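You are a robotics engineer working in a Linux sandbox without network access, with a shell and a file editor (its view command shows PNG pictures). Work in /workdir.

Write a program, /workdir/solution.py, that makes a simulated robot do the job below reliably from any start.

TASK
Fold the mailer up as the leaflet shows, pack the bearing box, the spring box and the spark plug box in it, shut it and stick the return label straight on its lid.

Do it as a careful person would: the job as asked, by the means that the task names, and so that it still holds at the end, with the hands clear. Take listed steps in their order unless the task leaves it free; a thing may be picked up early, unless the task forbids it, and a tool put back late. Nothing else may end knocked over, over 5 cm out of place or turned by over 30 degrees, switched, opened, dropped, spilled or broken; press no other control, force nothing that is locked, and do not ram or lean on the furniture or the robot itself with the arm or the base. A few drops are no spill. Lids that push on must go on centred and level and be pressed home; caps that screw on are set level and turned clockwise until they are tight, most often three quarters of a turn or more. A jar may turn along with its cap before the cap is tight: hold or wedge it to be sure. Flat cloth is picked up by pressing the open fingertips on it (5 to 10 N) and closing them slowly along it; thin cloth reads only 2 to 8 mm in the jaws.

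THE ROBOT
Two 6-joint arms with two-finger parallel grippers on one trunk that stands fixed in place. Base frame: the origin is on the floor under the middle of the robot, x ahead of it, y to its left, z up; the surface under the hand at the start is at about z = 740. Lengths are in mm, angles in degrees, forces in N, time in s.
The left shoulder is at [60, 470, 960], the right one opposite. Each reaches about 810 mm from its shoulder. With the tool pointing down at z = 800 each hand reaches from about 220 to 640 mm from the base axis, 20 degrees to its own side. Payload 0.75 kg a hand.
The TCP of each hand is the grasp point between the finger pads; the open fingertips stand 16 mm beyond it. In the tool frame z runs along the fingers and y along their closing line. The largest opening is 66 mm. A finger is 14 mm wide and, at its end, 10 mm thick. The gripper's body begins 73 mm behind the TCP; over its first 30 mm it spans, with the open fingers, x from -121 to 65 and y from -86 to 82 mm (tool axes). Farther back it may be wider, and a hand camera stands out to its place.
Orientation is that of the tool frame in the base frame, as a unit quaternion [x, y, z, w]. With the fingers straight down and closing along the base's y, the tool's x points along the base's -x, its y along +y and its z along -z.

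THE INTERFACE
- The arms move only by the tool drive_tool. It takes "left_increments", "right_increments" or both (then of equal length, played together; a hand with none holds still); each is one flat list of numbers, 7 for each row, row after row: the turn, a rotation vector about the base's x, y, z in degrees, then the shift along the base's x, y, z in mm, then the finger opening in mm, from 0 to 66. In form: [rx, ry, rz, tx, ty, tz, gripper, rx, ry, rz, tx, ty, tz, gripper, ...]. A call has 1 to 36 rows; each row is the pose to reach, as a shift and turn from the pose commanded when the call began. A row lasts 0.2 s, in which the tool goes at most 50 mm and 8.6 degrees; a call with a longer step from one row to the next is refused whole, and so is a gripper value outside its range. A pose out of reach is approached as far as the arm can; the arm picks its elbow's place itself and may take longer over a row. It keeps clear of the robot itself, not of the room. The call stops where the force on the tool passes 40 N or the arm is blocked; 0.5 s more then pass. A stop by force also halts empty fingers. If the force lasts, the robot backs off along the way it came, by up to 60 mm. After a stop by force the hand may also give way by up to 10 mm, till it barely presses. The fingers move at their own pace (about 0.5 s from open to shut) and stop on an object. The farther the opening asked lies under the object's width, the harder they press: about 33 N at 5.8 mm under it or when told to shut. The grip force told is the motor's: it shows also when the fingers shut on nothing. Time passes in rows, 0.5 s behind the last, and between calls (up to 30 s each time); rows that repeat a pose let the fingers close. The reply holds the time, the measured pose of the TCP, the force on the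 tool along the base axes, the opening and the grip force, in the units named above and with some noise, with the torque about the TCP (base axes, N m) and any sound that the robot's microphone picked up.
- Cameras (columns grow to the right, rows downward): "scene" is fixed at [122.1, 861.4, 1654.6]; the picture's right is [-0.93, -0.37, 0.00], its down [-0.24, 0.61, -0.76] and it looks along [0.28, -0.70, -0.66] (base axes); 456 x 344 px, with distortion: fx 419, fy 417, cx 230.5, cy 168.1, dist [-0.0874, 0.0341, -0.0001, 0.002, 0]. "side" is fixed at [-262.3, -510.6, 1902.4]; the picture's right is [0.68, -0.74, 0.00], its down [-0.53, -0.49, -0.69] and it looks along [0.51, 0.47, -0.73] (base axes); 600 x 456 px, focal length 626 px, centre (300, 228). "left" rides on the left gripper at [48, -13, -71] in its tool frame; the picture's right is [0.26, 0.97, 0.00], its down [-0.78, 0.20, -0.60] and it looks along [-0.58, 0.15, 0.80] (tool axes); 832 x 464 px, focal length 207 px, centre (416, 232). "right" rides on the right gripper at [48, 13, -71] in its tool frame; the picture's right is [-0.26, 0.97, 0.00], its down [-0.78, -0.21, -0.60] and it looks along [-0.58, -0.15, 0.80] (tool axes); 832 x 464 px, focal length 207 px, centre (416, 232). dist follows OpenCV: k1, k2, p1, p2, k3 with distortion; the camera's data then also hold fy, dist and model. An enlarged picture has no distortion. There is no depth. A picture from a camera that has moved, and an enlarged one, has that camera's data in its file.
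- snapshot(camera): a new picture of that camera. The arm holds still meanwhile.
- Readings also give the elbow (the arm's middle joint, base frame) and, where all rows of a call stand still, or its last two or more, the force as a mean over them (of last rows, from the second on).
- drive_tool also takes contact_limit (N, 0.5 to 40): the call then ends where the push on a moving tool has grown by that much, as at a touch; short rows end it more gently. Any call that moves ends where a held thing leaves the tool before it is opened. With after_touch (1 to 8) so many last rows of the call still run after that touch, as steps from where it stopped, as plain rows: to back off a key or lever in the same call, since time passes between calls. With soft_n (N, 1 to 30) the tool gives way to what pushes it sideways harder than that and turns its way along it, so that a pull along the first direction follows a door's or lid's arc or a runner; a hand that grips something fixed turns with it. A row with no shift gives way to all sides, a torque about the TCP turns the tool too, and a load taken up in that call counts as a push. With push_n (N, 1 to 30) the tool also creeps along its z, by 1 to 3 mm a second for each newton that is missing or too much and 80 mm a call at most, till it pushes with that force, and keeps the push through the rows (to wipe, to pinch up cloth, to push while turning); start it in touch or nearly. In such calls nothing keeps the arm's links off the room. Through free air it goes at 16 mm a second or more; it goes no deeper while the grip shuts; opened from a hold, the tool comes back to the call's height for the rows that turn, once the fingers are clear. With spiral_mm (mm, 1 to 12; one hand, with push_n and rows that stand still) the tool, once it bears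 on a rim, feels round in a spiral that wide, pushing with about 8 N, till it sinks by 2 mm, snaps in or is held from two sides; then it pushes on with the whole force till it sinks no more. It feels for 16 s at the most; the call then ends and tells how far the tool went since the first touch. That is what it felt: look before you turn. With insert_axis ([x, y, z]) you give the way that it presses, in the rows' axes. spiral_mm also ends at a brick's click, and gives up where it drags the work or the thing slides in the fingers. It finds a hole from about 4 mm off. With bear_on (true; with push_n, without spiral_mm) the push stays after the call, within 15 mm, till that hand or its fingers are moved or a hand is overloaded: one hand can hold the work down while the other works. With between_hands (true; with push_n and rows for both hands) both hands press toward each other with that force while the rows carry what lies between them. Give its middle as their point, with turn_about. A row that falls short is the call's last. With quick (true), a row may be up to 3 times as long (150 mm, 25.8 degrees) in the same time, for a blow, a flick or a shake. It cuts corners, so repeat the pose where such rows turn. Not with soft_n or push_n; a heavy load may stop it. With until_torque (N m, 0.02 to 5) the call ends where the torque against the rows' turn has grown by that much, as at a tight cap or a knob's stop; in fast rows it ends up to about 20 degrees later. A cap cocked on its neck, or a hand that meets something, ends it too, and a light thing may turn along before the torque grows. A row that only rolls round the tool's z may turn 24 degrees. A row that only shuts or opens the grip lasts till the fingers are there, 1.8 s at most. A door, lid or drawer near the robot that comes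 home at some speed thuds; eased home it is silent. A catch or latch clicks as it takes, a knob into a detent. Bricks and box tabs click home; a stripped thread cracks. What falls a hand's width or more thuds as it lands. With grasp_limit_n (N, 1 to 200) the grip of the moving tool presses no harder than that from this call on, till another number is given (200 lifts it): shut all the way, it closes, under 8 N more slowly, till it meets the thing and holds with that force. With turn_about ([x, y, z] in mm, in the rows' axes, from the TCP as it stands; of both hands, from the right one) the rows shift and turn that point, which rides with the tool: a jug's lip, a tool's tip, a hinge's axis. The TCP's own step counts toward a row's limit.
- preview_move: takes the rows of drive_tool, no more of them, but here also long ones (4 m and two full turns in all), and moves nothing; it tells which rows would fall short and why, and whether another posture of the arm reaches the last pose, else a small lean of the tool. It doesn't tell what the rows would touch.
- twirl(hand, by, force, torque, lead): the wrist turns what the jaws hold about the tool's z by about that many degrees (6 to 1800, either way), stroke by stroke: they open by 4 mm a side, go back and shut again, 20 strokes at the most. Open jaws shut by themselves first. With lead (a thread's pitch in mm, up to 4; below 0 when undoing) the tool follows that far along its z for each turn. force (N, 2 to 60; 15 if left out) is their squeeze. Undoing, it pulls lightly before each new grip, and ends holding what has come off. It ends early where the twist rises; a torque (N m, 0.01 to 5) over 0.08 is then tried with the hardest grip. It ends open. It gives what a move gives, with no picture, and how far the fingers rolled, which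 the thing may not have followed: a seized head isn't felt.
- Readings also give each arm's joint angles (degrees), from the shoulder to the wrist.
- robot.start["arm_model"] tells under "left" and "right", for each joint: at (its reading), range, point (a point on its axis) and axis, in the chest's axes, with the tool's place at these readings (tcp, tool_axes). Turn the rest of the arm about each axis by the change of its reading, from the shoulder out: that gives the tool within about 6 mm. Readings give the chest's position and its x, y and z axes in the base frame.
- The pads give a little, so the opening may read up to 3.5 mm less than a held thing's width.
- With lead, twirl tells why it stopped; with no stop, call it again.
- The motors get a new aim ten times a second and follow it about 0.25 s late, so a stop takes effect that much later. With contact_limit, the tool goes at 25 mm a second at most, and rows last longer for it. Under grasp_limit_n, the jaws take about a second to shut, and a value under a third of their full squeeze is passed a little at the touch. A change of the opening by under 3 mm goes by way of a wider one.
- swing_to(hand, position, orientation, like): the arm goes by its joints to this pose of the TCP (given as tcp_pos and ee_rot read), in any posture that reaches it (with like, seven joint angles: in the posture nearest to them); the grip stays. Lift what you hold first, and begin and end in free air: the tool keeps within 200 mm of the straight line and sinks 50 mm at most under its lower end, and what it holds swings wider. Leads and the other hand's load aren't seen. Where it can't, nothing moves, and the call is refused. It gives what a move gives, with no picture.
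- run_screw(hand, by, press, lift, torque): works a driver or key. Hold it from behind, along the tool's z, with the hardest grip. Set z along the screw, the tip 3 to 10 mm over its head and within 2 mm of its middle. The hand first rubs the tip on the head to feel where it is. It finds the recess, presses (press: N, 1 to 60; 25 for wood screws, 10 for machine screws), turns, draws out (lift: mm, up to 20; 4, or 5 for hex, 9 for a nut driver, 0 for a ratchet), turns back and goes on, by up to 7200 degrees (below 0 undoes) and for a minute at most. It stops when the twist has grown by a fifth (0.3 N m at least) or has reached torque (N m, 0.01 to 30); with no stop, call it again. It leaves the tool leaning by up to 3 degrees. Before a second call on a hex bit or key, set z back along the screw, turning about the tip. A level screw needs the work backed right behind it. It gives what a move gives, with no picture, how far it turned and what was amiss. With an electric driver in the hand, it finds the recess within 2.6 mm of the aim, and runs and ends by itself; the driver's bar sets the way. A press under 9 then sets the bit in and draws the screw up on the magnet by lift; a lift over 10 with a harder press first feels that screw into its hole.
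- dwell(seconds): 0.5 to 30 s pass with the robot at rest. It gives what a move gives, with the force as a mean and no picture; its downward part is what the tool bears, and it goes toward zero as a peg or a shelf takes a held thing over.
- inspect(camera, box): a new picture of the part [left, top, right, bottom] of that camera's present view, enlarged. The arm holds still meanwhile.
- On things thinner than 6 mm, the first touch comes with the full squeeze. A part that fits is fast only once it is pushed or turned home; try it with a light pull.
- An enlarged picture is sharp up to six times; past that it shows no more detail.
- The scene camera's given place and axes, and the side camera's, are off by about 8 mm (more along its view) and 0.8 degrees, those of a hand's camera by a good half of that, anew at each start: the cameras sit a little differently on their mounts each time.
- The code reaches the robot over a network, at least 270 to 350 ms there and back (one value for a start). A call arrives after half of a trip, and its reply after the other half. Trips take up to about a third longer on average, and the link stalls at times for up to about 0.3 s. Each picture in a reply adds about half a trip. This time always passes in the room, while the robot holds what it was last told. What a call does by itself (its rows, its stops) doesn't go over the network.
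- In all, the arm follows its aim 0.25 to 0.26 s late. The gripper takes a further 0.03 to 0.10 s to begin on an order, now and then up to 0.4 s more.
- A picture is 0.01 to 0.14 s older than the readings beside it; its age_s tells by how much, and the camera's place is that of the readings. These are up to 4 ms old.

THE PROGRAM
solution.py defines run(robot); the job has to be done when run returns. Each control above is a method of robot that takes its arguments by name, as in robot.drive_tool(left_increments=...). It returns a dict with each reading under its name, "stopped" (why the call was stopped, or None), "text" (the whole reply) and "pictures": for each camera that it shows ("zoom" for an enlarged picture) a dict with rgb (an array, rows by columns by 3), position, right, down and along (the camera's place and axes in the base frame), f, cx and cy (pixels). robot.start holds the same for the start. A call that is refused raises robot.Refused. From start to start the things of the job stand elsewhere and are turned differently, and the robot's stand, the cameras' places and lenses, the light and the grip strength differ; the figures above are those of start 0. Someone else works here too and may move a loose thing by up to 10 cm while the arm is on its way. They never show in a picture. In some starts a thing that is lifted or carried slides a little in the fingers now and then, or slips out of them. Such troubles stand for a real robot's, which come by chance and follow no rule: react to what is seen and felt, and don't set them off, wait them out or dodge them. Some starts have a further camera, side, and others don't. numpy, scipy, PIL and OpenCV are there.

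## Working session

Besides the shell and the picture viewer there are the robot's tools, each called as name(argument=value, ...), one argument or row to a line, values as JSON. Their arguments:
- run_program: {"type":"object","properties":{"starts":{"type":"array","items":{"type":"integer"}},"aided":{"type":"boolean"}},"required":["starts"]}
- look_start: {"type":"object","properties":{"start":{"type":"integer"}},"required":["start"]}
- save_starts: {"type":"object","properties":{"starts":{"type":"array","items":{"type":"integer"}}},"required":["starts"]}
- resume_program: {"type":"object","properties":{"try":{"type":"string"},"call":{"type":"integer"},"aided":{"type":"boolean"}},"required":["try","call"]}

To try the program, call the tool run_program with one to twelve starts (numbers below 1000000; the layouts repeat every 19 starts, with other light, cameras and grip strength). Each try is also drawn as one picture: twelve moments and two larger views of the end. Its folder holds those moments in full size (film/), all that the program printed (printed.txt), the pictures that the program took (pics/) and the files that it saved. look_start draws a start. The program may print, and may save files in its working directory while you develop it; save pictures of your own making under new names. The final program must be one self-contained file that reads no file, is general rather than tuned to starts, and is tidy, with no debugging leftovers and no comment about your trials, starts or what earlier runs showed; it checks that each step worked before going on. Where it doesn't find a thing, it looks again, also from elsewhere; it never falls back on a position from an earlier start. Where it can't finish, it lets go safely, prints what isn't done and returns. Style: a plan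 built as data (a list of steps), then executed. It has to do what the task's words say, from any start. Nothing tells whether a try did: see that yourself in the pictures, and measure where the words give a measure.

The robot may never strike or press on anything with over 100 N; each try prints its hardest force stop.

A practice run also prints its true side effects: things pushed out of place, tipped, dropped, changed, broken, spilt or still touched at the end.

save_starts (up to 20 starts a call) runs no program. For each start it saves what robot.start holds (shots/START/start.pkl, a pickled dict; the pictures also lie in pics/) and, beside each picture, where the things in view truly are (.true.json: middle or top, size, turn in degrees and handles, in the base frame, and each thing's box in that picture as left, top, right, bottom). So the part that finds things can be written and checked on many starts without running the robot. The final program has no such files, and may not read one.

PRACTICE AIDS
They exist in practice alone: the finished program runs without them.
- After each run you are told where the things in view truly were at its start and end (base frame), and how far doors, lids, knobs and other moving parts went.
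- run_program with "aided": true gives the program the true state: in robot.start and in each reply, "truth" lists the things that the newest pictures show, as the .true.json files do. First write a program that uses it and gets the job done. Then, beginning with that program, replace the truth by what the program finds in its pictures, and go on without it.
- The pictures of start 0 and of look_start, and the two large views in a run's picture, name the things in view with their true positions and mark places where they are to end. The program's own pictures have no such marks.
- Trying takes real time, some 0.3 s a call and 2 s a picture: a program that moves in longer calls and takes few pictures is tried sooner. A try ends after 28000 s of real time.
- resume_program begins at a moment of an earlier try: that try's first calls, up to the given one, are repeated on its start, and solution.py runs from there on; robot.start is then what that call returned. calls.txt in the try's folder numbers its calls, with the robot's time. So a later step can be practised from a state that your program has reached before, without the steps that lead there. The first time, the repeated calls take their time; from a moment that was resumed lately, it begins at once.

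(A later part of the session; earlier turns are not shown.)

```bash
cd /workdir && cat s/a_geo.py s/b_bot.py
```

```text
import itertools
import re

import cv2
import numpy as np
from scipy.ndimage import map_coordinates
from scipy.optimize import least_squares
from scipy.spatial import ConvexHull
from scipy.spatial.transform import Rotation

HANDS = ('left', 'right')
TABLE = 740.0
X, Y, Z = np.eye(3)


class Failed(Exception):
    """A step did not come off."""


# ---------------------------------------------------------------- geometry

def vec(*a):
    return np.array(a, float).ravel()


def unit(v):
    v = np.asarray(v, float)
    return v / np.linalg.norm(v)


def sind(a):
    return np.sin(np.radians(a))


def cosd(a):
    return np.cos(np.radians(a))


def wrap(a, period=360):
    return (a + period / 2) % period - period / 2


def turn(rotvec):
    """Matrix of a rotation vector in degrees."""
    return cv2.Rodrigues(np.radians(np.asarray(rotvec, float)))[0]


def rotvec(R):
    return np.degrees(Rotation.from_matrix(R).as_rotvec())


def aim(body, camera):
    """Tool axes, from the way from fingertips to wrist and the side that the camera is on."""
    z = -unit(body)
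    x = unit(vec(camera) - z * (z @ vec(camera)))
    return np.column_stack([x, np.cross(z, x), z])


def lean(x, y):
    """The direction that leans from the vertical by these angles toward x and y."""
    return unit([np.tan(np.radians(x)), np.tan(np.radians(y)), 1])


def polar(azimuth, elevation=0):
    return vec(cosd(elevation) * cosd(azimuth), cosd(elevation) * sind(azimuth), sind(elevation))


def slant(azimuth, elevation, roll, side=1):
    """Tool axes with the wrist that way from the fingertips and the camera below, or their mirror image."""
    return aim(polar(azimuth, elevation) * (side, 1, 1), -Z) @ turn(Z * roll * side)


class Frame:
    """A place and heading on the table."""

    def __init__(self, x=0, y=0, yaw=0, z=TABLE):
        self.origin, self.yaw, self.R = vec(x, y, z), yaw, turn(Z * yaw)

    def out(self, p):
        return self.origin + np.asarray(p, float) @ self.R.T

    def into(self, p):
        return (np.asarray(p, float) - self.origin) @ self.R


WORLD = Frame(z=0)


# ---------------------------------------------------------------- the arms

TIP, FINGER, FLANK = 16.0, 9.0, 0.27
SHOULDER = {'left': vec(60, 470, 960), 'right': vec(60, -470, 960)}
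SENSE = {'left': vec(-1, 1, 1, -1, 1, -1), 'right': np.ones(6)}
UPPER_ARM, FOREARM, HAND = vec(59.55, 0, 300), 300.0, 199.8
Q_MIN = np.radians([-175, -104, 2, -175, -105, -175])
Q_MAX = np.radians([175, 70, 178, 175, 126, 175])
STIFFNESS = vec(180, 260, 500, 70, 280, 10)


def about_y(a):
    c, s = np.cos(a), np.sin(a)
    return np.array([[c, 0, s], [0, 1, 0], [-s, 0, c]])


def about_z(a):
    c, s = np.cos(a), np.sin(a)
    return np.array([[c, -s, 0], [s, c, 0], [0, 0, 1]])


def chain(hand, q):
    """TCP, tool axes, and a point and the direction of each joint's axis."""
    R0 = about_z(q[0])
    R1 = R0 @ about_y(q[1])
    R2 = R1 @ about_y(q[2])
    R3 = R2 @ about_z(q[3])
    R4 = R3 @ about_y(q[4])
    R = R4 @ about_z(q[5])
    shoulder = SHOULDER[hand]
    elbow = shoulder + R1 @ UPPER_ARM
    wrist = elbow + R2[:, 2] * FOREARM
    points = np.array([shoulder, shoulder, elbow, wrist, wrist, wrist])
    axes = np.array([Z, R0[:, 1], R0[:, 1], R2[:, 2], R3[:, 1], R4[:, 2]])
    return wrist + R[:, 2] * HAND, R, points, axes


def forward(hand, q):
    return chain(hand, q)[:2]


def inverse(hand, p, R, near=None):
    """Joint angles for a TCP pose, or None out of reach."""
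    w = p - R[:, 2] * HAND - SHOULDER[hand]
    upper, crook = np.linalg.norm(UPPER_ARM), np.arctan2(UPPER_ARM[0], UPPER_ARM[2])
    c = (w @ w - upper ** 2 - FOREARM ** 2) / (2 * upper * FOREARM)
    if abs(c) > 1:
        return None
    waist, bend = np.arctan2(w[1], w[0]), np.arccos(c)
    shoulder = (np.arctan2(np.hypot(w[0], w[1]), w[2]) - crook
                - np.arctan2(FOREARM * np.sin(bend), upper + FOREARM * c))
    W = (about_z(waist) @ about_y(shoulder + bend + crook)).T @ R
    options = [vec(waist, shoulder, bend + crook, np.arctan2(s * W[1, 2], s * W[0, 2]),
                   s * np.arccos(np.clip(W[2, 2], -1, 1)), np.arctan2(s * W[2, 1], -s * W[2, 0]))
               for s in (1, -1)]
    if near is None:
        return min(options, key=lambda q: abs(q[3]) + 0.3 * abs(q[5]) + 9 * (leeway(q) < 5))
    return min(options, key=lambda q: abs(q - near).sum())


def leeway(q):
    """Degrees to the nearest joint limit or to the stretched elbow."""
    if q is None:
        return -1.0
    return np.degrees(min((q - Q_MIN).min(), (Q_MAX - q).min(), q[2] - np.radians(20)))


def droop(hand, q):
    """How far the joints sag under the arm's weight, and how far they trail for friction."""
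    _, R, points, axes = chain(hand, q)
    shoulder, elbow, wrist = points[[0, 2, 3]]
    torque = np.zeros(6)
    for mass, centre, joint in ((0.79, shoulder + (elbow - shoulder) * 0.85, 1),
                                (0.32, elbow + (wrist - elbow) * 0.35, 2),
                                (0.41, elbow + (wrist - elbow) * 0.85, 3),
                                (0.115, wrist + R[:, 2] * 47, 4),
                                (0.65, wrist + R[:, 2] * 95 - R[:, 0] * 12, 5)):
        arm = centre - points[:joint + 1]
        torque[:joint + 1] += (axes[:joint + 1, 1] * arm[:, 0] - axes[:joint + 1, 0] * arm[:, 1]) * mass * 0.00981
    sag = torque * vec(0, 0.18, 0.125, 1, 0.6, 2.8)
    play = vec(0.17, 0.43, 0.3, 0.25, 0.33, 0.2) + abs(torque) * vec(0, 0.095, 0.04, 0, 0, 0)
    return np.radians(sag), np.radians(play)


def give(hand, q, force):
    """How far beyond their place the joints are aimed for the fingertips to push with this force."""
    p, R, points, axes = chain(hand, q)
    return np.cross(axes, (p + R[:, 2] * TIP - points) / 1000) @ force / STIFFNESS


def block(x, y, z):
    return np.array(list(itertools.product(x, y, z)), float)


def gripper_parts(opening):
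    """The corners of the gripper's convex parts, in tool axes from between the fingertips."""
    parts = []
    for s in (1, -1):
        parts.append(np.vstack([block((-w, w), (s * (opening / 2 + a), s * (opening / 2 + b)), [-d])
                                for d, w, a, b in ((0, 6.5, 0, 9), (30, 16, 0, 17), (66, 28, 4, 28), (89, 28, 4, 28))]))
    return parts + [block((-25, 25), (-86, 86), (-120, -89)), block((25, 68), (-28, 28), (-115, -82)),
                    block((-121, -25), (-25, 25), (-155, -102)), block((-35, 35), (-42, 42), (-240, -120))]


# ---------------------------------------------------------------- the mailer

def mirrored(half):
    return list(half) + [(-x, y) for x, y in half[::-1]]


def make_panels():
    """name: (parent, point on the hinge, the way it points when flat, outline), in the flat blank."""
    notch = [(0.01, -109), (5, -110.3), (9, -114), (10.5, -119.5)]
    panels = {
        'base': (None, (0, 0), (0, 1), mirrored([(103.3, -56.5), (103.3, 56.5)])),
        'front': ('base', (0, -56.5), (0, -1), mirrored(notch + [(100, -119.5), (100, -56.5)])),
        'back': ('base', (0, 56.5), (0, 1), mirrored([(100, 56.5), (100, 119.5)])),
        'lid': ('back', (0, 119.5), (0, 1), mirrored([(92, 119.5), (92, 229.5)])),
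        'tuck': ('lid', (0, 229.5), (0, 1),
                 mirrored([(87, 229.5), (87, 265), (84, 275), (77, 282.5), (66.5, 285.5)])),
    }
    ear = [(100, 60), (148.5, 60), (151.5, 63), (151.5, 101.5), (127, 115), (100, 117.5)]
    edge = [(173.1, -53.5), (233, -50.5), (233, -40), (236, -38), (236, -20), (233, -18)]
    side = {
        'outer': ('base', 103.3, [(103.3, -57.5), (166.2, -57.5), (166.2, 57.5), (103.3, 57.5)]),
        'top': ('outer', 166.2, [(166.2, -53.5), (173.1, -53.5), (173.1, 53.5), (166.2, 53.5)]),
        'inner': ('top', 173.1, edge + [(x, -y) for x, y in edge[::-1]]),
        'front ear': ('front', 100, [(x, -y) for x, y in ear[::-1]]),
        'back ear': ('back', 100, ear),
        'wing': ('lid', 92, [(92, 122.5), (100, 122.5), (110, 127), (122, 136), (135, 152), (145, 168),
                             (145, 203), (92, 222)]),
    }
    for hand, s in SIDE.items():
        for name, (parent, x, outline) in side.items():
            panels[f'{hand} {name}'] = (f'{hand} {parent}' if parent in side else parent, (s * x, 0), (s, 0),
                                        [(s * a, b) for a, b in outline[::s]])
    return {name: (parent, vec(*at, CARD / 2), vec(*way, 0), np.array([(*p, CARD / 2) for p in outline]))
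            for name, (parent, at, way, outline) in panels.items()}


CARD = 3.0
SIDE = {'left': -1, 'right': 1}
OTHER = {'left': 'right', 'right': 'left'}
PANELS = make_panels()


def fold_up(angles):
    """For each panel the rotation and shift from the flat blank, in the mailer's frame."""
    placed = {'base': (np.eye(3), np.zeros(3))}
    for name, (parent, at, way, _) in PANELS.items():
        if parent:
            R0, t0 = placed[parent]
            R = turn(vec(way[1], -way[0], 0) * angles.get(name, 0))
            placed[name] = R0 @ R, t0 + R0 @ (at - R @ at)
    return placed


def pave(outline, step):
    """Points along a flat outline and over its inside."""
    rim = [a + (b - a) * t for a, b in zip(outline, np.roll(outline, -1, 0))
           for t in np.linspace(0, 1, int(np.linalg.norm(b - a) / step) + 1, endpoint=False)]
    low, high, flat = outline.min(0), outline.max(0), outline[:, :2].astype(np.float32)
    return np.array(rim + [(x, y, low[2]) for x in np.arange(low[0], high[0], step) for y in np.arange(low[1], high[1], step)
                           if cv2.pointPolygonTest(flat, (float(x), float(y)), False) > 0])


FACES = {name: pave(outline, 2) - Z * CARD / 2 for name, (*_, outline) in PANELS.items()}
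SHUT_FINGERS = np.unique(ConvexHull(np.vstack(gripper_parts(0)[:2])).equations.round(5), axis=0)


def stand_off(p, R, points, way):
    """How far along `way` the shut fingers at p must move to just touch these points."""
    depth = (points - p) @ R @ SHUT_FINGERS[:, :3].T + SHUT_FINGERS[:, 3]
    rate = SHUT_FINGERS[:, :3] @ (way @ R)
    rate = np.where(abs(rate) < 1e-6, 1e-6, rate)
    enter = np.where(rate > 0, depth / rate, -np.inf).max(1)
    leave = np.where(rate < 0, depth / rate, np.inf).min(1)
    return leave[leave > enter].max()


# ---------------------------------------------------------------- moving

class Key:
    """A pose to pass through, in the frame of the move.

    p: where the point `at` (tool axes, from between the fingertips) goes; R: tool axes; grip: the opening;
    push: the force that the fingertips exert; rows: how long it takes; swing: go there by the joints.
    """

    def __init__(self, p=None, R=None, grip=None, push=(0, 0, 0), rows=None, at=(0, 0, 0), swing=False):
        self.p, self.R, self.grip, self.push = p, R, grip, vec(push)
        self.rows, self.at, self.swing = rows, vec(at), swing


class Arm:
    """What is known of one arm: the errors of its readings, and what it was last told."""

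    def __init__(self, hand):
        self.hand, self.offset, self.trail = hand, np.zeros(6), np.zeros(6)
        self.command = self.q = self.push = self.grip = self.adrift = None

    def read(self, reply):
        """The joint angles as the motors read them."""
        h = self.hand
        near = np.radians(np.delete(reply[h + '_joint angles'], 2)) * SENSE[h]
        q = inverse(h, vec(reply[h + '_tcp_pos']), Rotation.from_quat(reply[h + '_ee_rot']).as_matrix(), near)
        return near if q is None else q

    def tips(self, q=None):
        """The point between the fingertips and the tool axes; by default where they were last sent."""
        p, R = forward(self.hand, self.q if q is None else q)
        return p + R[:, 2] * TIP, R

    def route(self, frame, keys):
        """Joint angles, push and opening for each row through these keys."""
        h, q, push, grip, rows = self.hand, self.q, self.push, self.grip, []
        for key in keys:
            p0, R0 = self.tips(q)
            R1 = R0 if key.R is None else frame.R @ key.R
            p1 = p0 if key.p is None else frame.out(key.p) - R1 @ key.at
            push1, grip1, q0 = frame.R @ key.push, grip if key.grip is None else key.grip, q
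            if key.swing:
                q1 = inverse(h, p1 - R1[:, 2] * TIP, R1)
                if leeway(q1) < 0:
                    raise Failed(f'the {h} hand cannot reach {np.round(p1)}')
                n = key.rows or int(np.degrees(abs(q1 - q0) * vec(0.25, 0.25, 0.2, 0.14, 0.16, 0.13)).max() * 1.3) + 2
            else:
                spin = rotvec(R1 @ R0.T)
                n = key.rows or int(max(np.linalg.norm(p1 - p0) / 25, np.linalg.norm(spin) / 5)) + 1
            for t in np.arange(1, n + 1) / n:
                if key.swing:
                    q = q0 + (q1 - q0) * t
                else:
                    R = turn(spin * t) @ R0
                    near, q = q, inverse(h, p0 + (p1 - p0) * t - R[:, 2] * TIP, R, q)
                    if leeway(q) < 0 or abs(q - near).max() > 1:
                        raise Failed(f'the {h} hand cannot go straight to {np.round(p1)}')
                rows.append((q, push + (push1 - push) * t, grip + (grip1 - grip) * t if key.rows else grip1))
            push, grip = push1, grip1
        return rows

    def advance(self, q, push, grip):
        """The pose and opening to command so that the soft joints come to rest at q."""
        h = self.hand
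        load = give(h, q, push)
        self.trail = np.clip(self.trail + np.degrees(q + load - self.q - give(h, q, self.push)) / 0.08, -1, 1)
        self.q, self.push, self.grip = q, push, grip
        sag, play = droop(h, q)
        return (*forward(h, q - self.offset - sag + play * self.trail + load), grip)


class Motion:
    """Both arms, driven in true coordinates."""

    def __init__(self, robot):
        self.robot, self.reply = robot, robot.start
        self.arms = {h: Arm(h) for h in HANDS}

    def anchor(self, hand):
        """Make the command known by aiming the arm at where it stands."""
        arm = self.arms[hand]
        q = arm.read(self.reply)
        p, R = arm.command = forward(hand, q - droop(hand, q)[0])
        try:
            self.reply = self.robot.swing_to(hand=hand, position=list(p), orientation=list(Rotation.from_matrix(R).as_quat()),
                                             like=self.reply[hand + '_joint angles'])
            arm.adrift = False
        except self.robot.Refused:
            arm.adrift = True
        return q

    def settle(self, hand):
        """Start afresh from where the arm stands."""
        arm = self.arms[hand]
        arm.q, arm.push, arm.trail = self.anchor(hand) + arm.offset, np.zeros(3), np.zeros(6)
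        if arm.grip is None:
            arm.grip = float(np.clip(self.reply[hand + '_opening'], 0, 66))

    def measured(self, hand):
        arm = self.arms[hand]
        return arm.tips(arm.read(self.reply) + arm.offset)

    def opening(self, hand):
        return self.reply[hand + '_opening']

    def go(self, frame, keys, carrying=False):
        """Play the keys of one hand or both together. Unless carrying, what leaves the jaws is no reason to stop."""
        routes = {h: self.arms[h].route(frame, k) for h, k in keys.items() if k}
        rows = [{h: self.arms[h].advance(*r[min(i, len(r) - 1)]) for h, r in routes.items()}
                for i in range(max(map(len, routes.values())))]
        while rows:
            rows = self.paced(rows)
            count = -(-len(rows) // -(-len(rows) // 36))
            why = self.send(rows[:count])
            if why and not carrying and 'left the tool' in why:
                count = int(re.search(r'row (\d+)', why)[1]) - 1
                idle = {h: (*arm.command, arm.grip) for h, arm in self.arms.items()}
                rows = [{**idle, **row} for row in rows]
                for h in HANDS:
                    self.anchor(h)
            elif why:
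                for h in HANDS:
                    self.settle(h)
                raise Failed(why)
            rows = rows[count:]

    def paced(self, rows):
        """The rows, with more put in wherever a step would be too long."""
        last, paced = {h: self.arms[h].command for h in rows[0]}, []
        for row in rows:
            steps = {h: (p - last[h][0], rotvec(R @ last[h][1].T)) for h, (p, R, _) in row.items()}
            n = int(max(max(np.linalg.norm(d) / 49, np.linalg.norm(r) / 8.5) for d, r in steps.values())) + 1
            paced += [{h: (last[h][0] + d * t, turn(r * t) @ last[h][1], row[h][2]) for h, (d, r) in steps.items()}
                      for t in np.arange(1, n + 1) / n]
            last = row
        return paced

    def send(self, rows):
        """One call; tells why it ended early, if it did."""
        increments = {}
        for h in rows[0]:
            p0, R0 = self.arms[h].command
            increments[h + '_increments'] = [float(v) for p, R, grip in (row[h] for row in rows)
                                             for v in (*rotvec(R @ R0.T), *(p - p0), grip)]
            self.arms[h].command = rows[-1][h][:2]
        self.reply = self.robot.drive_tool(**increments)
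        return self.reply['stopped'] or next((line for line in self.reply['text'].splitlines() if 'out of reach' in line), None)

    def wait(self, seconds):
        self.reply = self.robot.dwell(seconds=seconds)
```

```bash
cd /workdir && cat s/d_fold.py s/x_dev.py s/x_steps.py s/x_run.py
```

```text
# ---------------------------------------------------------------- folding

HOME = (345, 50, -90)
PRESS = 26.0


def along(a, points):
    """Linear interpolation in a table of {angle: value}."""
    return vec([np.interp(a, list(points), column) for column in np.array([vec(v) for v in points.values()]).T])


class Flap:
    """A flap on a level hinge, as the flank of the shut fingers lifts it by its edge.

    hinge: a point on the hinge; way: where the flap points when flat; reach: from there to the edge;
    stiff: the force that bends it; tilt: {angle: the hand's lean}; camera: the side that the camera is on.
    """

    def __init__(self, hinge, way, reach, stiff, tilt, camera):
        self.hinge, self.way, self.reach = vec(*hinge, CARD / 2), way, reach
        self.stiff, self.tilt, self.camera = stiff, tilt, camera

    def key(self, a, depth=0, gap=0, rise=0, squeeze=0, bend=0, down=0, rows=2, swing=False):
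        """The edge lies `depth` up the flank; once the flap leans over, the fingertip bears on its face."""
        out, round_ = self.way * cosd(a) + Z * sind(a), Z * cosd(a) - self.way * sind(a)
        R = aim(lean(*along(a, self.tilt)), self.camera)
        flank = -np.sign(R[:, 1] @ self.way)
        over = (R[:, 1] * flank * FLANK - R[:, 2]) @ round_ < 0
        r, depth = (self.reach - depth, 0) if over else (self.reach, depth)
        return Key(self.hinge + out * r - round_ * CARD / 2 + self.way * gap + Z * rise, R, 0,
                   (round_ * bend - out * squeeze) * self.stiff - Z * down, rows,
                   (0, flank * (FINGER + FLANK * depth), -depth), swing)


class Folding:
    """The moves on the mailer. Poses are in its frame: x to its right, y toward the lid, z up from the table."""

    def go(self, **keys):
        self.m.go(self.mailer, keys)

    def where(self, hand):
        p, R = self.m.arms[hand].tips()
        return self.mailer.into(p), self.mailer.R.T @ R

    def parked(self, hand, grip=0):
        s = SIDE[hand]
        return Key((s * 250, -40, 170), aim(lean(s * 10, -5), X * s + Y * 0.3), grip, swing=True)

    def hold(self, hand, spot, tilt, camera):
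        """Press the blank to the table at this spot."""
        body, p = lean(*tilt), vec(*spot, CARD + 1.5)
        R = aim(body, camera)
        self.holding = p
        return [Key((SIDE[hand] * 190, -25, 110), R, 0, swing=True), Key(p + body * 80 + Z * 8), Key(p + Z * 8),
                Key(p, rows=2), Key(p, push=-Z * PRESS, rows=3)]

    def hold_tray(self, hand):
        return self.hold(hand, (SIDE[hand] * 48, -4), (SIDE[hand] * 12, -11), Y)

    def release(self, hand):
        p, R = self.where(hand)
        return [Key(rows=2), Key(p + Z * 12, rows=2), Key(p + Z * 12 - R[:, 2] * 80), Key((SIDE[hand] * 190, -25, 110))]

    def both(self, hand, keys):
        """Play these keys while the holding hand takes up their sideways push."""
        self.go(**{hand: keys, OTHER[hand]: [Key(self.holding, push=-Z * PRESS - k.push * (0.8, 0.8, 0), rows=k.rows) for k in keys]})

    def drag(self, goal, spots):
        """Slide the blank to this place under two fingertips, each on the one of these spots farthest to its side."""
        start = self.mailer
        spin, shift = wrap(goal.yaw - start.yaw), goal.origin - start.origin
        n = int(np.hypot(np.linalg.norm(shift) / 7, spin / 2)) + 3
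        frames = [Frame(*(start.origin + shift * t)[:2], start.yaw + spin * t) for t in np.linspace(0, 1, n)]
        paths = [np.array([f.out((*spot, CARD + 3.5)) for f in frames]) for spot in spots]
        keys = {}
        for hand, s in SIDE.items():
            path = max(paths, key=lambda p: -s * p[:, 1].mean() - 5 * max(0, 245 - p[:, 0].min(), p[:, 0].max() - 520))
            R = aim(lean(3, -s * 22), -X)
            keys[hand] = ([Key(path[0] + Z * 10, R, 0), Key(path[0], rows=2), Key(path[0], push=-Z * 14, rows=2)]
                          + [Key(b, push=unit(b - a + 1e-6) * 7.5 - Z * 14, rows=1) for a, b in zip(path, path[1:])])
            keys[hand] += [Key(path[-1], push=keys[hand][-1].push, rows=2), Key(path[-1], rows=2), Key(path[-1] + Z * 80)]
        self.m.go(WORLD, {h: [Key(k[0].p + Z * 80, k[0].R, 0, swing=True)] for h, k in keys.items()})
        self.m.go(WORLD, keys)
        self.mailer = goal

    def nick(self, hand, flap, squeeze, angle=34):
        """Slide the fingertip along the table up to the edge and lift it by friction, so that it stays a little up."""
        self.go(**{hand: [flap.key(0, gap=8, rise=60, rows=None, swing=True), flap.key(0, gap=8, rise=8, rows=None),
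                          flap.key(0, gap=6, rise=2), flap.key(0, gap=5, down=3)]})
        self.both(hand, [flap.key(0, squeeze=squeeze / 2, down=3, rows=3), flap.key(0, squeeze=squeeze, down=2, rows=2),
                         flap.key(0, squeeze=squeeze)]
                  + [flap.key(a, squeeze=squeeze, bend=min(a / 14, 1)) for a in angle * vec(0.08, 0.18, 0.32, 0.5, 0.75, 1)]
                  + [flap.key(angle * 0.7, squeeze=squeeze * 0.7, bend=0.6), flap.key(angle * 0.45, squeeze=0.5),
                     flap.key(angle * 0.45, gap=12)])

    def carry(self, hand, flap, start, end, depth, squeeze=2.5):
        """Reach down behind the raised edge and bend the flap on to this angle."""
        self.go(**{hand: [flap.key(start, depth, gap=12, rows=None)]})
        self.both(hand, [flap.key(start, depth, squeeze=squeeze / 2, rows=3)]
                  + [flap.key(a, depth, squeeze=squeeze * np.interp(a, (35, 75), (1, 0)), bend=min((a - start) / 25, 1))
                     for a in np.linspace(start, end, int((end - start) / 11) + 2)[1:]])

    def ease(self, hand, flap, start, end, depth):
        """Let the flap come back to rest against the finger, and leave it."""
        self.both(hand, [flap.key(a, depth, rows=1) for a in np.linspace(start, end, int((start - end) / 9) + 2)[1:]]
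                  + [flap.key(end, depth, gap=12), flap.key(end, depth, gap=15, rise=depth + 25)])

    def front_wall(self):
        self.go(left=self.hold('left', (20, 26), (-15, 13), X), right=[self.parked('right')])
        flap = Flap((88, -56.5), -Y, 63, 4.5, {0: (0, 10), 34: (3, 8), 60: (9, 5), 100: (18, -5), 143: (18, -12)}, X)
        self.nick('right', flap, 2.7)
        self.check()
        self.carry('right', flap, 11, 143, 9)
        self.check()
        self.m.wait(15)
        self.ease('right', flap, 143, 75, 9)
        self.check()

    def back_wall(self):
        self.go(left=self.release('left') + [self.parked('left')], right=[self.parked('right')])
        self.go(right=self.hold('right', (0, -1), (11, -9), Y))
        flap = Flap((-113, 56.5), Y, 158, 1.8, {0: (-4, -8), 25: (-13, 0), 50: (-20, 12), 80: (-25, 10), 150: (-25, -5)}, -X + Y * 0.3)
        self.nick('left', flap, 3.8, 40)
        self.check()
        self.carry('left', flap, 5.5, 84, 12, 2.2)
        self.check()
        self.ease('left', flap, 84, 30, 12)
        self.check()

    def bear(self, panel, angles, spot, R, gap=0, force=2, rows=2, swing=False):
        """The shut fingers bear on the outer face of a panel, with their tips at this spot of it."""
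        Rf, tf = fold_up(angles)[panel]
        p, normal = Rf @ vec(*spot, 0) + tf, Rf[:, 2]
        off = stand_off(p, R, FACES[panel] @ Rf.T + tf, -normal)
        return Key(p - normal * (off + gap), R, 0, normal * (0 if gap else force), rows, swing=swing)

    def set_back_wall(self):
        self.go(right=self.release('right')[:3] + self.hold('right', (205, 0), (14, 0), -X))

        def key(a, bent=10, **how):
            R = slant(*along(a, {30: (178, 24, 32), 90: (178, 30, 10), 145: (171, 47, 15)}))
            return self.bear('tuck', {'back': a, 'lid': bent}, (-62, 256), R, force=1.3, **how)
        rest = self.angles['back']
        start, end = key(rest, 0, gap=25), key(78, 0, gap=10)
        self.go(left=[Key(start.p + (-110, 0, 40), start.R, 0, swing=True), start])
        self.both('left', [key(rest, 0)] + [key(a) for a in np.linspace(rest + 5, 143, 12)])
        self.check()
        self.m.wait(15)
        self.go(left=[key(a, 0, gap=1, rows=1) for a in np.linspace(145, 80, 9)] + [end, Key(end.p + (-110, 0, 30))])
        self.check()

    def fold_ear(self, hand, wall, angle=155):
        s, w, ear = SIDE[hand], 1 if wall == 'back' else -1, f'{hand} {wall} ear'
        poses = {'front': {0: (-1, 47, 50), 80: (-12, 48, 3), 155: (0, 43, 21)},
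                 'back': {0: (0, 42, -60), 80: (-20, 42, 6), 155: (-21, 37, -3)}}[wall]

        def key(a, **how):
            return self.bear(ear, {**self.angles, ear: a}, (s * (138 - w * 4), w * 74), slant(*along(a, poses), s), **how)
        start = key(self.angles.get(ear, 0), gap=10)
        self.go(**{hand: [Key(start.p + (s * 50, 0, 60), start.R, 0, swing=True), Key(start.p + (s * 20, 0, 10)), start]
                   + [key(a) for a in np.linspace(0, angle, 12)]})
        self.check()
        self.m.wait(15)
        end = key(80, gap=12)
        self.go(**{hand: [key(a, gap=2, rows=1) for a in np.linspace(angle, 85, 8)] + [end, Key(end.p + (s * 60, 0, 30))]})
        self.check()

    def hook_side(self, hand):
        s = SIDE[hand]
        flap = Flap((s * 169.7, -2), s * X, 63.3, 2.5, {0: (-s * 9, 0), 52: (-s * 7, 0)}, Y)
        self.nick(hand, flap, 4, 52)
        self.check()
        flap.tilt = {15: (-s * 6, 0), 60: (s * 4, -4), 95: (s * 16, -8)}
        self.carry(hand, flap, 15, 98, 11)

    def side_key(self, hand, angles, reach, tilt, grip, push, gap=0, rows=2):
        """The inner fingertip bears on the inner wall this far from its hinge; angles: outer wall, top, inner wall."""
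        s = SIDE[hand]
        Rf, tf = fold_up({f'{hand} {panel}': a for panel, a in zip(('outer', 'top', 'inner'), angles)})[f'{hand} inner']
        tip = Rf @ vec(s * (173.1 + reach), -2, 0) + tf - Rf[:, 2] * (gap + FINGER * max(0, sind(sum(angles) + tilt)))
        R = turn(Y * s * tilt) @ aim(lean(0, -8), Y)
        return Key(tip, R, grip, Rf[:, 2] * push, rows, (0, -s * np.sign(R[0, 1]) * grip / 2, 0))

    def raise_side(self, hand):
        key = lambda *a, **how: self.side_key(hand, a, 47, 16, 0, 0 if how else 3, **how)
        self.go(**{hand: [key(a, 19, 75) for a in np.linspace(5, 95, 9)]})
        self.check()
        self.m.wait(5)
        self.go(**{hand: [key(*a, gap=1, rows=1) for a in np.linspace((95, 19, 70), (50, 7, 42), 9)] + [key(50, 7, 42, gap=20)]})
        self.check()

    def roll_side(self, hand):
        """One fingertip presses the fold over while the other comes to back the outer wall; then they pinch."""
        s = SIDE[hand]
        rest = [self.angles[f'{hand} {panel}'] for panel in ('outer', 'top', 'inner')]
        key = lambda a, force, grip=24, tilt=20, reach=11, **how: self.side_key(hand, a, reach, tilt, grip, force, **how)
        self.go(**{hand: [key(rest, 0, gap=15, rows=4), key(rest, 0)] + [key(a, 2.5) for a in np.linspace(rest, (92, 10, 48), 5)[1:]]})
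        self.check()
        for a, force in (((92, 20, 60), 9), ((92, 35, 65), 14), ((91, 55, 65), 16), ((90, 70, 65), 16)):
            k = key(a, 0, rows=3)
            k.push = vec(-s * 2, 0, -force)
            self.go(**{hand: [k]})
            self.check()

# ---- dev harness
import pickle, sys
np.set_printoptions(precision=1, suppress=True, linewidth=200)
CAL={0:[[.8,.44,-.56,-.96,2.9,-.3],[.12,.2,-.14,-.06,.78,-1.0]],13:[[.63,-.13,-.01,-1.37,.07,1.2],[1.22,.15,.03,-2.66,-2.07,2.3]]}
def logs(d):
    out=[]
    with open(d+'/log.pkl','rb') as f:
        while True:
            try: out.append(pickle.load(f))
            except EOFError: return out
TN={'front wall':'front','back wall':'back','lid':'lid','tuck flap':'tuck'}
for _h in HANDS: TN.update({f'{_h} {a}':f'{_h} {b}' for a,b in (('outer wall','outer'),('wall top','top'),('inner wall','inner'),('front ear','front ear'),('back ear','back ear'),('lid wing','wing'))})
def true_angles(T): return {TN[t['name'][7:]]:t['now'] for t in T if 'now' in t and t['name'][7:] in TN}
def short(A): return ' '.join(f"{''.join(w[0] for w in n.split()) if ' ' in n else n}={a:.0f}" for n,a in A.items() if abs(a)>=1.5)
class DevMotion(Motion):
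    verbose=True; expect=None
    def start(s,k):
        s.c0=pickle.load(open(f'/workdir/shots/{k}/start.pkl','rb'))['pictures']; s.angles={}
        if s.reply['time']>0:
            d='/workdir/runs/'+RESUME[0]; t=float([l.split()[1] for l in open(d+'/calls.txt') if l.split()[0]==str(RESUME[1])][0])
            l=min([l for l in logs(d) if 'state' in l],key=lambda l:abs(l['r']['time']-t)); assert abs(l['r']['time']-t)<3
            for h in HANDS: s.arms[h].__dict__.update(l['state'][h])
            s.M=Frame(*l['M']); s.angles=l['angles']
        else:
            for h,o in zip(HANDS,CAL[k]): s.arms[h].offset=np.radians(o); s.settle(h)
    def rec(s,**k):
        with open('log.pkl','ab') as f: pickle.dump(dict(state={h:dict(a.__dict__) for h,a in s.arms.items()},M=(*s.M.origin[:2],s.M.yaw),angles=s.angles,r={k:v for k,v in s.reply.items() if k not in('pictures','arm_model')},**k),f)
    def go(s,frame,keys,**o):
        try: Motion.go(s,frame,keys,**o)
        finally:
            s.rec()
            if s.verbose: print(f"t{s.reply['time']:.0f}",*[f"{h[0]}{frame.into(s.measured(h)[0]).round().astype(int).tolist()} e{(frame.R.T@(s.measured(h)[0]-s.arms[h].tips()[0])).round().astype(int).tolist()}".replace(', ',',')+(f" g{s.opening(h):.0f}" if s.opening(h)>1 else '') for h in keys if keys[h]],*[l for l in s.reply['text'].split('\n') if not l.startswith(('left_','right_','chest','time','stops so')) and 'joints allow' not in l and 'of its own' not in l ])
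    def see(s,cams=('side','scene'),P=(0,20,50),half=190,pose=False):
        T={}
        for cam in cams:
            if cam in HANDS: r=s.robot.snapshot(camera=cam)
            else:
                c=s.c0[cam]; Q=s.M.out(P)-c['position']; z=Q@c['along']; u,v=c['cx']+c['f']*(Q@c['right'])/z,c['cy']+c['f']*(Q@c['down'])/z; d=half*c['f']/z; H,W=c['rgb'].shape[:2]; dx=d*W/H
                r=s.robot.inspect(camera=cam,box=[int(round(x)) for x in (max(0,u-dx),max(0,v-d),min(W,u+dx),min(H,v+d))])
            s.reply={**s.reply,**r}; T.update({t['name']:t for t in r['truth']}); s.rec(pic=r['pictures'],cam=cam)
        A=true_angles(T.values()); s.angles={**s.angles,**A}; m=T.get('mailer')
        if pose and m:
            src,dst=[(0,0)],[m['centre'][:2]]; pl=fold_up(s.angles)
            for t in T.values():
                n=TN.get(t['name'][7:])
                if n and n.split()[-1] in('outer','inner','top','front','back','lid') :
                    R,tt=pl[n]; o=PANELS[n][3]; c=(o.min(0)+o.max(0))/2
                    if n.endswith('inner'): c[0]=np.sign(c[0])*204.3
                    src.append((R@c+tt)[:2]); dst.append(t['centre'][:2])
            a,b=np.array(src)@[1,1j],np.array(dst)@[1,1j]; z=((b-b.mean())*np.conj(a-a.mean())).sum(); z/=abs(z); o=b.mean()-z*a.mean()
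            s.M=Frame(o.real-s.bias[0],o.imag-s.bias[1],np.degrees(np.angle(z))); s.rec()
        print('   ',short(A),'|',(m['centre'],m['yaw'],m['tilt']) if m else '',np.r_[s.M.origin[:2],s.M.yaw] if pose else '')
        return T
    bias=(3.8,-.7)
START = 0
STEPS = [('stage', 'spring box', 400, 440), ('stage', 'spark plug box', 500, 470), ('move', 355, 50, -69), ('park', 'left', 'right'), ('locate',),
         ('front_wall',), ('back_wall',), ('set_back_wall',), ('leave', 'right'), ('park', 'left', 'right'), ('locate',),
         ('move', 370, 20, -90), ('park', 'left', 'right'), ('locate',),
         ('take', 'left'), ('fold_ear', 'right', 'front'), ('fold_ear', 'right', 'back'), ('leave', 'left'),
         ('hold_at', 'left', (-75, -4), (-18, -11), Y), ('hook_side', 'right'), ('raise_side', 'right'), ('roll_side', 'right'), ('leave', 'left'), ('park', 'left', 'right'), ('locate',),
]


class DevJob(Folding):
    def __init__(s, robot, k):
        s.m = DevMotion(robot); s.m.M = Frame(*{0: (370.2, -21.1, -84), 13: (330.6, 15.8, -88.24)}[k]); s.m.start(k)
    mailer = property(lambda s: s.m.M, lambda s, v: setattr(s.m, 'M', v))
    angles = property(lambda s: s.m.angles)
    def check(s, cams=('side', 'scene'), **k): s.m.see(cams, **k)
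    def locate(s): s.m.see(('side', 'scene'), pose=True)
    def move(s, *a): s.drag(Frame(*a), [(203, 0), (-203, 0)])
    def park(s, *hands): s.go(**{h: [s.parked(h)] for h in hands})
    def take(s, h): s.go(**{h: s.hold_tray(h), OTHER[h]: [s.parked(OTHER[h])]})
    def leave(s, h): s.go(**{h: s.release(h)})
    def stage(s, name, x, y):
        T = s.m.see(('side', 'scene'), half=330); t = T[name]; c = vec(*t['centre'][:2], 746) - (3.8, -.7, 0)
        R = min((aim(Z, polar(t['yaw'] + k)) for k in (0, 180)), key=lambda R: abs(inverse('left', c + Z * TIP, R)[5]))
        d = vec(x, y, 746)
        s.m.go(WORLD, dict(left=[Key(c + Z * 90, R, 66, swing=True), Key(c), Key(c, grip=0, rows=4), Key(c, rows=2), Key(c + Z * 70), Key(d + Z * 70), Key(d), Key(d, grip=66, rows=3), Key(d + Z * 90)]))
def run(robot):
    j = DevJob(robot, START)
    if FROM: j.locate()
    for i, (name, *args) in list(enumerate(STEPS))[FROM:TO]:
        print('==', i, name, *args); j.m.rec(step=i)
        try: getattr(j, name)(*args)
        except Failed as e: print('FAILED', e); j.check(('side', 'scene')); return
    j.m.rec(step=i + 1)
DevJob.hold_at = lambda s, h, spot, tilt, cam: s.go(**{h: s.hold(h, spot, tilt, cam), OTHER[h]: [s.parked(OTHER[h])]})
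```

```bash
cd /workdir && ls runs | tail -30 && ls runs/045_start0 runs/045_start0/pics && cat runs/045_start0/printed.txt && cat w/dry.py w/t.py w/t2.py s/x_dry.py w/mk.py
```

```text
016_start0
017_start0
018_start0
019_start0
020_start0
021_start0
022_start0
023_start0
024_start0
025_start0
026_start0
027_start0
028_start0
029_start0
030_start0
031_start0
032_start0
033_start0
034_start0
035_start0
036_start0
037_start0
038_start0
039_start0
040_start0
041_start0
042_start0
043_start0
044_start0
045_start0
runs/045_start0:
calls.txt
film
film.png
log.pkl
pics
printed.txt
solution.py

runs/045_start0/pics:
109_zoom.json
109_zoom.png
110_zoom.json
110_zoom.png
115_zoom.json
115_zoom.png
116_zoom.json
116_zoom.png
120_zoom.json
120_zoom.png
121_zoom.json
121_zoom.png
125_zoom.json
125_zoom.png
126_zoom.json
126_zoom.png
128_zoom.json
128_zoom.png
129_zoom.json
129_zoom.png
131_zoom.json
131_zoom.png
132_zoom.json
132_zoom.png
134_zoom.json
134_zoom.png
135_zoom.json
135_zoom.png
137_zoom.json
137_zoom.png
138_zoom.json
138_zoom.png
140_zoom.json
140_zoom.png
142_zoom.json
142_zoom.png
    rbe=82 lfe=-5 rfe=98 | ([380.0, 26.0, 741.0], -84.0, 0) [376.3  26.7 -84.1]
== 18 hold_at left (-75, -4) (-18, -11) [0. 1. 0.]
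t306 l[-75,-5,4] e[0,-1,-1] r[250,-40,170] e[0,0,0]
== 19 hook_side right
t311 r[248,-2,1] e[1,0,-1]
t317 r[248,0,28] e[-1,2,1] l[-75,-5,4] e[0,-1,-1]
    ri=10 lfe=-5 rt=5 front=72 back=67 | ([380.0, 26.0, 741.0], -84.0, 0) 
t319 r[255,-3,6] e[-1,-1,0]
t324 r[172,-1,53] e[-1,1,2] l[-75,-5,4] e[0,-1,-1]
== 20 raise_side right
t328 r[51,-2,63] e[3,0,-2]
    ri=84 rt=20 ro=96 rfe=108 rbe=104 lfe=-5 front=72 | ([380.0, 26.0, 741.0], -84.0, 0) 
t338 r[169,-1,107] e[0,1,1]
    ri=48 rt=8 lfe=-5 front=72 ro=54 back=67 | ([380.0, 26.0, 741.0], -84.0, 0) 
== 21 roll_side right
t343 r[104,-3,72] e[1,-1,-3] g24
    rt=10 ri=53 ro=93 rfe=98 rbe=96 lfe=-5 front=72 | ([380.0, 26.0, 741.0], -84.0, 0) 
t345 r[97,-3,66] e[-2,-1,-3] g25
    rt=17 ri=75 ro=96 rfe=108 rbe=104 lfe=-5 front=72 | ([381.0, 26.0, 741.0], -84.0, 0) 
t348 r[95,-3,63] e[-2,-1,-2] g25
    rt=23 ri=88 ro=98 rfe=119 rbe=109 lfe=-5 front=72 | ([381.0, 26.0, 741.0], -84.0, 0) 
t350 r[93,-3,61] e[-5,-1,2] g26
    rt=25 ri=86 ro=98 rfe=119 rbe=110 lfe=-5 front=72 | ([381.0, 26.0, 741.0], -84.0, 0) 
t353 r[93,-3,61] e[-6,-1,5] g26
    rt=26 ri=85 ro=98 rfe=118 rbe=110 lfe=-5 front=72 | ([381.0, 26.0, 741.0], -84.0, 0) 
import sys
for f in ('a_geo','b_bot','d_fold','x_dry'): exec(open(f'/workdir/s/{f}.py').read())
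class Job(Folding):
    def __init__(s): s.m=DryMotion(); s.mailer=s.m.M=Frame(*HOME)
    def check(s,*a,**k): pass
j=Job(); m=j.m
def ang(h,H,u,n,off=0,lo=0,hi=180):
    def f(m):
        p=j.where(h)[0]-vec(H); a=np.degrees(np.arctan2(p[2],p@u-9))%360
        return {n:np.clip(a,lo,hi)} if a<200 and np.linalg.norm(p[[0,1,2]]*(abs(u)+Z))<off else {}
    return f
def qof(h,p,R,at=(0,0,0)):
    M=j.mailer; R=M.R@R; return inverse(h,M.out(p)-R@vec(at)-R[:,2]*TIP,R)
def search(f,x0,sd,n=400,seed=0):
    "maximise f (returns dict of clearances) by a soft minimum"
    r=np.random.default_rng(seed)
    def val(x):
        d=f(x)
        return -1e3 if d is None else -4*np.log(np.exp(-np.clip(list(d.values()),-40,60)/4).sum())
    x=vec(x0); v=val(x); s=1.
    for i in range(n):
        y=x+r.normal(size=len(x))*sd*s*(r.random(len(x))<.6); w=val(y)
        if w>v: x,v=y,w
        s=max(.12,1-i/n)
    d=f(x); print(x.round(0),round(v,1),[(k,round(c)) for k,c in sorted(d.items(),key=lambda i:i[1])[:6]] if d else None); return x
exec(open('/workdir/w/dry.py').read())
j.angles=m.angles
# the angles follow the keys
_k=Flap.key; cur={}
def key(s,a,*x,**k):
    r=_k(s,a,*x,**k); r.a=cur['f'](a); return r
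Flap.key=key
_b=Folding.bear
def bear(s,panel,angles,*x,**k):
    r=_b(s,panel,angles,*x,**k); r.a=dict(angles); return r
Folding.bear=bear
_r=Arm.route
def route(s,frame,keys):
    out=[]; q0,p0,g0=s.q,s.push,s.grip
    for k in keys:
        rows=_r(s,frame,[k]); s.q,s.push,s.grip=rows[-1]; out+=rows
        if hasattr(k,'a'): cur.setdefault('rows',{})[len(out)-1]=k.a
    s.q,s.push,s.grip=q0,p0,g0
    return out
Arm.route=route
_go=DryMotion.go
def go(s,frame,keys,**o):
    cur['rows']={}; cur['i']=0
    def ex(m):
        i=cur['i']; cur['i']+=1; R=cur['rows']
        return {n:np.interp(i,list(R),[v.get(n,0) for v in R.values()]) for n in R[min(R)]} if R and i>=min(R) else {}
    s.expect=ex; _go(s,frame,keys,**o)
DryMotion.go=go
def at(*a): j.mailer=m.M=Frame(*a)
exec(open('/workdir/w/t.py').read())
m.angles.update(front=82,back=82,lid=2)
for P in ((370,20,-88),):
  print(P); at(*P)
  for h in HANDS:
    s=SIDE[h]
    m.angles.update({f'{a} {w} ear':0 for a in HANDS for w in ('front','back')}); m.angles.update({f'{h} {w} ear':92 for w in ('front','back')})
    m.angles.update({f'{a} {w}':0 for a in HANDS for w in ('outer','top','inner')})
    m.limit=-99; j.go(left=[j.parked('left')],right=[j.parked('right')]); m.limit=12
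    cur['f']=lambda a:{h+' top':a}
    try:
      j.go(**{OTHER[h]:j.hold(OTHER[h],(-s*75,-4),(-s*18,-11),Y)})
      j.hook_side(h)
    except Failed as e: print(e)
# offline checker: import after exec of parts
import pickle
np.set_printoptions(precision=1, suppress=True, linewidth=200)
def _samples(poly):
    P=[a+(b-a)*t for a,b in zip(poly,np.roll(poly,-1,0)) for t in np.linspace(0,1,int(np.linalg.norm(b-a)/4)+1,endpoint=False)]
    lo,hi=poly.min(0),poly.max(0)
    P+=[(x,y,1.5) for x in np.arange(lo[0],hi[0],7) for y in np.arange(lo[1],hi[1],7) if cv2.pointPolygonTest(poly[:,:2].astype(np.float32),(float(x),float(y)),False)>0]
    return np.array(P)
SAMP={n:_samples(p[3]) for n,p in PANELS.items()}
_G={}
PN=['fing','fing','rail','cube','d405','wrist']
def gmodel(g):
    g=round(g/2)*2
    if g not in _G:
        out=[]
        for V in gripper_parts(g):
            H=ConvexHull(V); E={tuple(sorted((s[i],s[i-1]))) for s in H.simplices for i in range(3)}
            P=np.array([V[a]+(V[b]-V[a])*t for a,b in E for t in np.linspace(0,1,int(np.linalg.norm(V[a]-V[b])/12)+2)])
            out.append((np.unique(H.equations.round(5),axis=0),P,V))
        _G[g]=out
    return _G[g]
def clear(state,M,angles,skip=()):
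    "state: {hand:(q,grip)} -> {(hand,part,thing):distance}"
    out={}; placed=fold_up(angles); W={}
    cards={n:M.out(SAMP[n]@R.T+t) for n,(R,t) in placed.items()}
    for h,(q,g) in state.items():
        p,R,pts,_=chain(h,q); p=p+R[:,2]*TIP; W[h]=(p,R,gmodel(g),pts); out[h,'joint','limit']=leeway(q)
    for h,(p,R,G,pts) in W.items():
        loc={n:(P-p)@R for n,P in cards.items()}
        for (E,P,V),pn in zip(G,PN):
            def put(k,d): out[h,pn,k]=min(d,out.get((h,pn,k),1e9))
            for n,L in loc.items():
                if pn=='fing' and cards[n][:,2].max()<TABLE+4: continue
                put(n,(L@E[:,:3].T+E[:,3]).max(1).min()-1.5)
            Q=p+P@R.T
            if pn!='fing': put('table',Q[:,2].min()-TABLE)
            put('platform',np.maximum(Q[:,0]-178,Q[:,2]-836).min()); put('leaflet',(635+.25*(Q[:,2]-TABLE)-Q[:,0]).min())
            if h=='left' and 'right' in W:
                p2,R2,G2,pts2=W['right']; L=(Q-p2)@R2
                for (E2,P2,V2),pn2 in zip(G2,PN):
                    put('R'+pn2,max((L@E2[:,:3].T+E2[:,3]).max(1).min(),-99)); put('R'+pn2,((p2+P2@R2.T-p)@R@E[:,:3].T+E[:,3]).max(1).min())
        F=pts[2]+(pts[3]-pts[2])*np.linspace(0,1,8)[:,None]
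        out[h,'arm','platform']=np.maximum(F[:,0]-178,F[:,2]-836).min()-42
    return out
def picture(state,M,angles,s=.75):
    views=[(X,-Y,Z),(X,-Z,-Y),(Y,-Z,X)]; ims=[]
    for k,(a,b,d) in enumerate(views):
        im=np.full((int((480 if k==0 else 330)*s),int(620*s),3),255,np.uint8); o=np.array([310,300 if k<2 else 300])*s
        items=[(p[3]@R.T+t,(90,150,200)) for (n,p),(R,t) in zip(PANELS.items(),fold_up(angles).values())]
        items.append((M.into(block((100,178),(-300,400),(773,836))),(200,200,200)))
        for h,(q,g) in state.items():
            p,R=forward(h,q); p=p+R[:,2]*TIP
            items+=[(M.into(p+V@R.T),(90,200,90) if h=='left' else (220,140,110)) for V in gripper_parts(g)]
        for P,c in sorted(items,key=lambda i:(i[0]@d).mean()):
            uv=(np.c_[P@a,P@b]*s+o).astype(np.int32)
            if c!=(90,150,200): uv=cv2.convexHull(uv)
            ov=im.copy(); cv2.fillPoly(ov,[uv],c); im=cv2.addWeighted(ov,.55,im,.45,0); cv2.polylines(im,[uv],True,(0,0,0),1)
        ims.append(im)
    return np.vstack(ims)
class DryMotion(Motion):
    def __init__(s):
        s.arms={h:Arm(h) for h in HANDS}; s.time=0; s.worst={}; s.shots=[]; s.angles={}; s.M=None; s.expect=None; s.n=0; s.limit=12
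        for h,a in s.arms.items():
            a.q=inverse(h,vec(330,-SIDE[h]*300,960),aim(Z,-X)); a.push=np.zeros(3); a.grip=0
    def go(s,frame,keys,**o):
        routes={h:s.arms[h].route(frame,k) for h,k in keys.items() if k}; n=max(map(len,routes.values())); worst={}; s.n+=1
        for i in range(n):
            for h,r in routes.items(): a=s.arms[h]; a.q,a.push,a.grip=r[min(i,len(r)-1)]
            if s.expect: s.angles.update(s.expect(s))
            st={h:(a.q,a.grip) for h,a in s.arms.items()}
            if s.limit>-50:
                for k,d in clear(st,s.M,s.angles).items():
                    if d<worst.get(k,(s.limit,))[0]: worst[k]=(d,i)
        s.time+=n*.2+.9; s.shots.append((st,s.M,dict(s.angles)))
        if s.limit>-50: print(f"#{len(s.shots)-1} n{n}",' '.join(f"{k[0][0]}.{k[1]}/{k[2].replace('right ','r').replace('left ','l')}={d:.0f}@{i}" for k,(d,i) in sorted(worst.items(),key=lambda x:x[1][0])[:7]))
    def measured(s,h): return s.arms[h].tips()
    def wait(s,t): s.time+=t
    def draw(s,idx,f='/workdir/w/a.png'): cv2.imwrite(f,np.hstack([picture(*s.shots[i]) for i in idx]))
import sys,pickle,glob,os
# usage: mk.py FROM TO [run]
fr,to=int(sys.argv[1]),int(sys.argv[2]); head=f'FROM,TO={fr},{to}\n'
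if len(sys.argv)>3:
    d=glob.glob('/workdir/runs/'+sys.argv[3]+'*')[0]; L=[]
    with open(d+'/log.pkl','rb') as f:
        while True:
            try: L.append(pickle.load(f))
            except EOFError: break
    t=[l['r']['time'] for l in L if l.get('step')==fr][0]
    c=min([(abs(float(l.split()[1])-t),int(l.split()[0])) for l in open(d+'/calls.txt') if l[0].isdigit()])[1]
    head+=f'RESUME=({os.path.basename(d)!r},{c})\n'; print('resume',os.path.basename(d),c)
parts=[p for p in sorted(glob.glob('/workdir/s/[a-w]_*.py'))]+['/workdir/s/x_dev.py','/workdir/s/x_steps.py','/workdir/s/x_run.py']
open('/workdir/solution.py','w').write(head+''.join(open(p).read() for p in parts))
```

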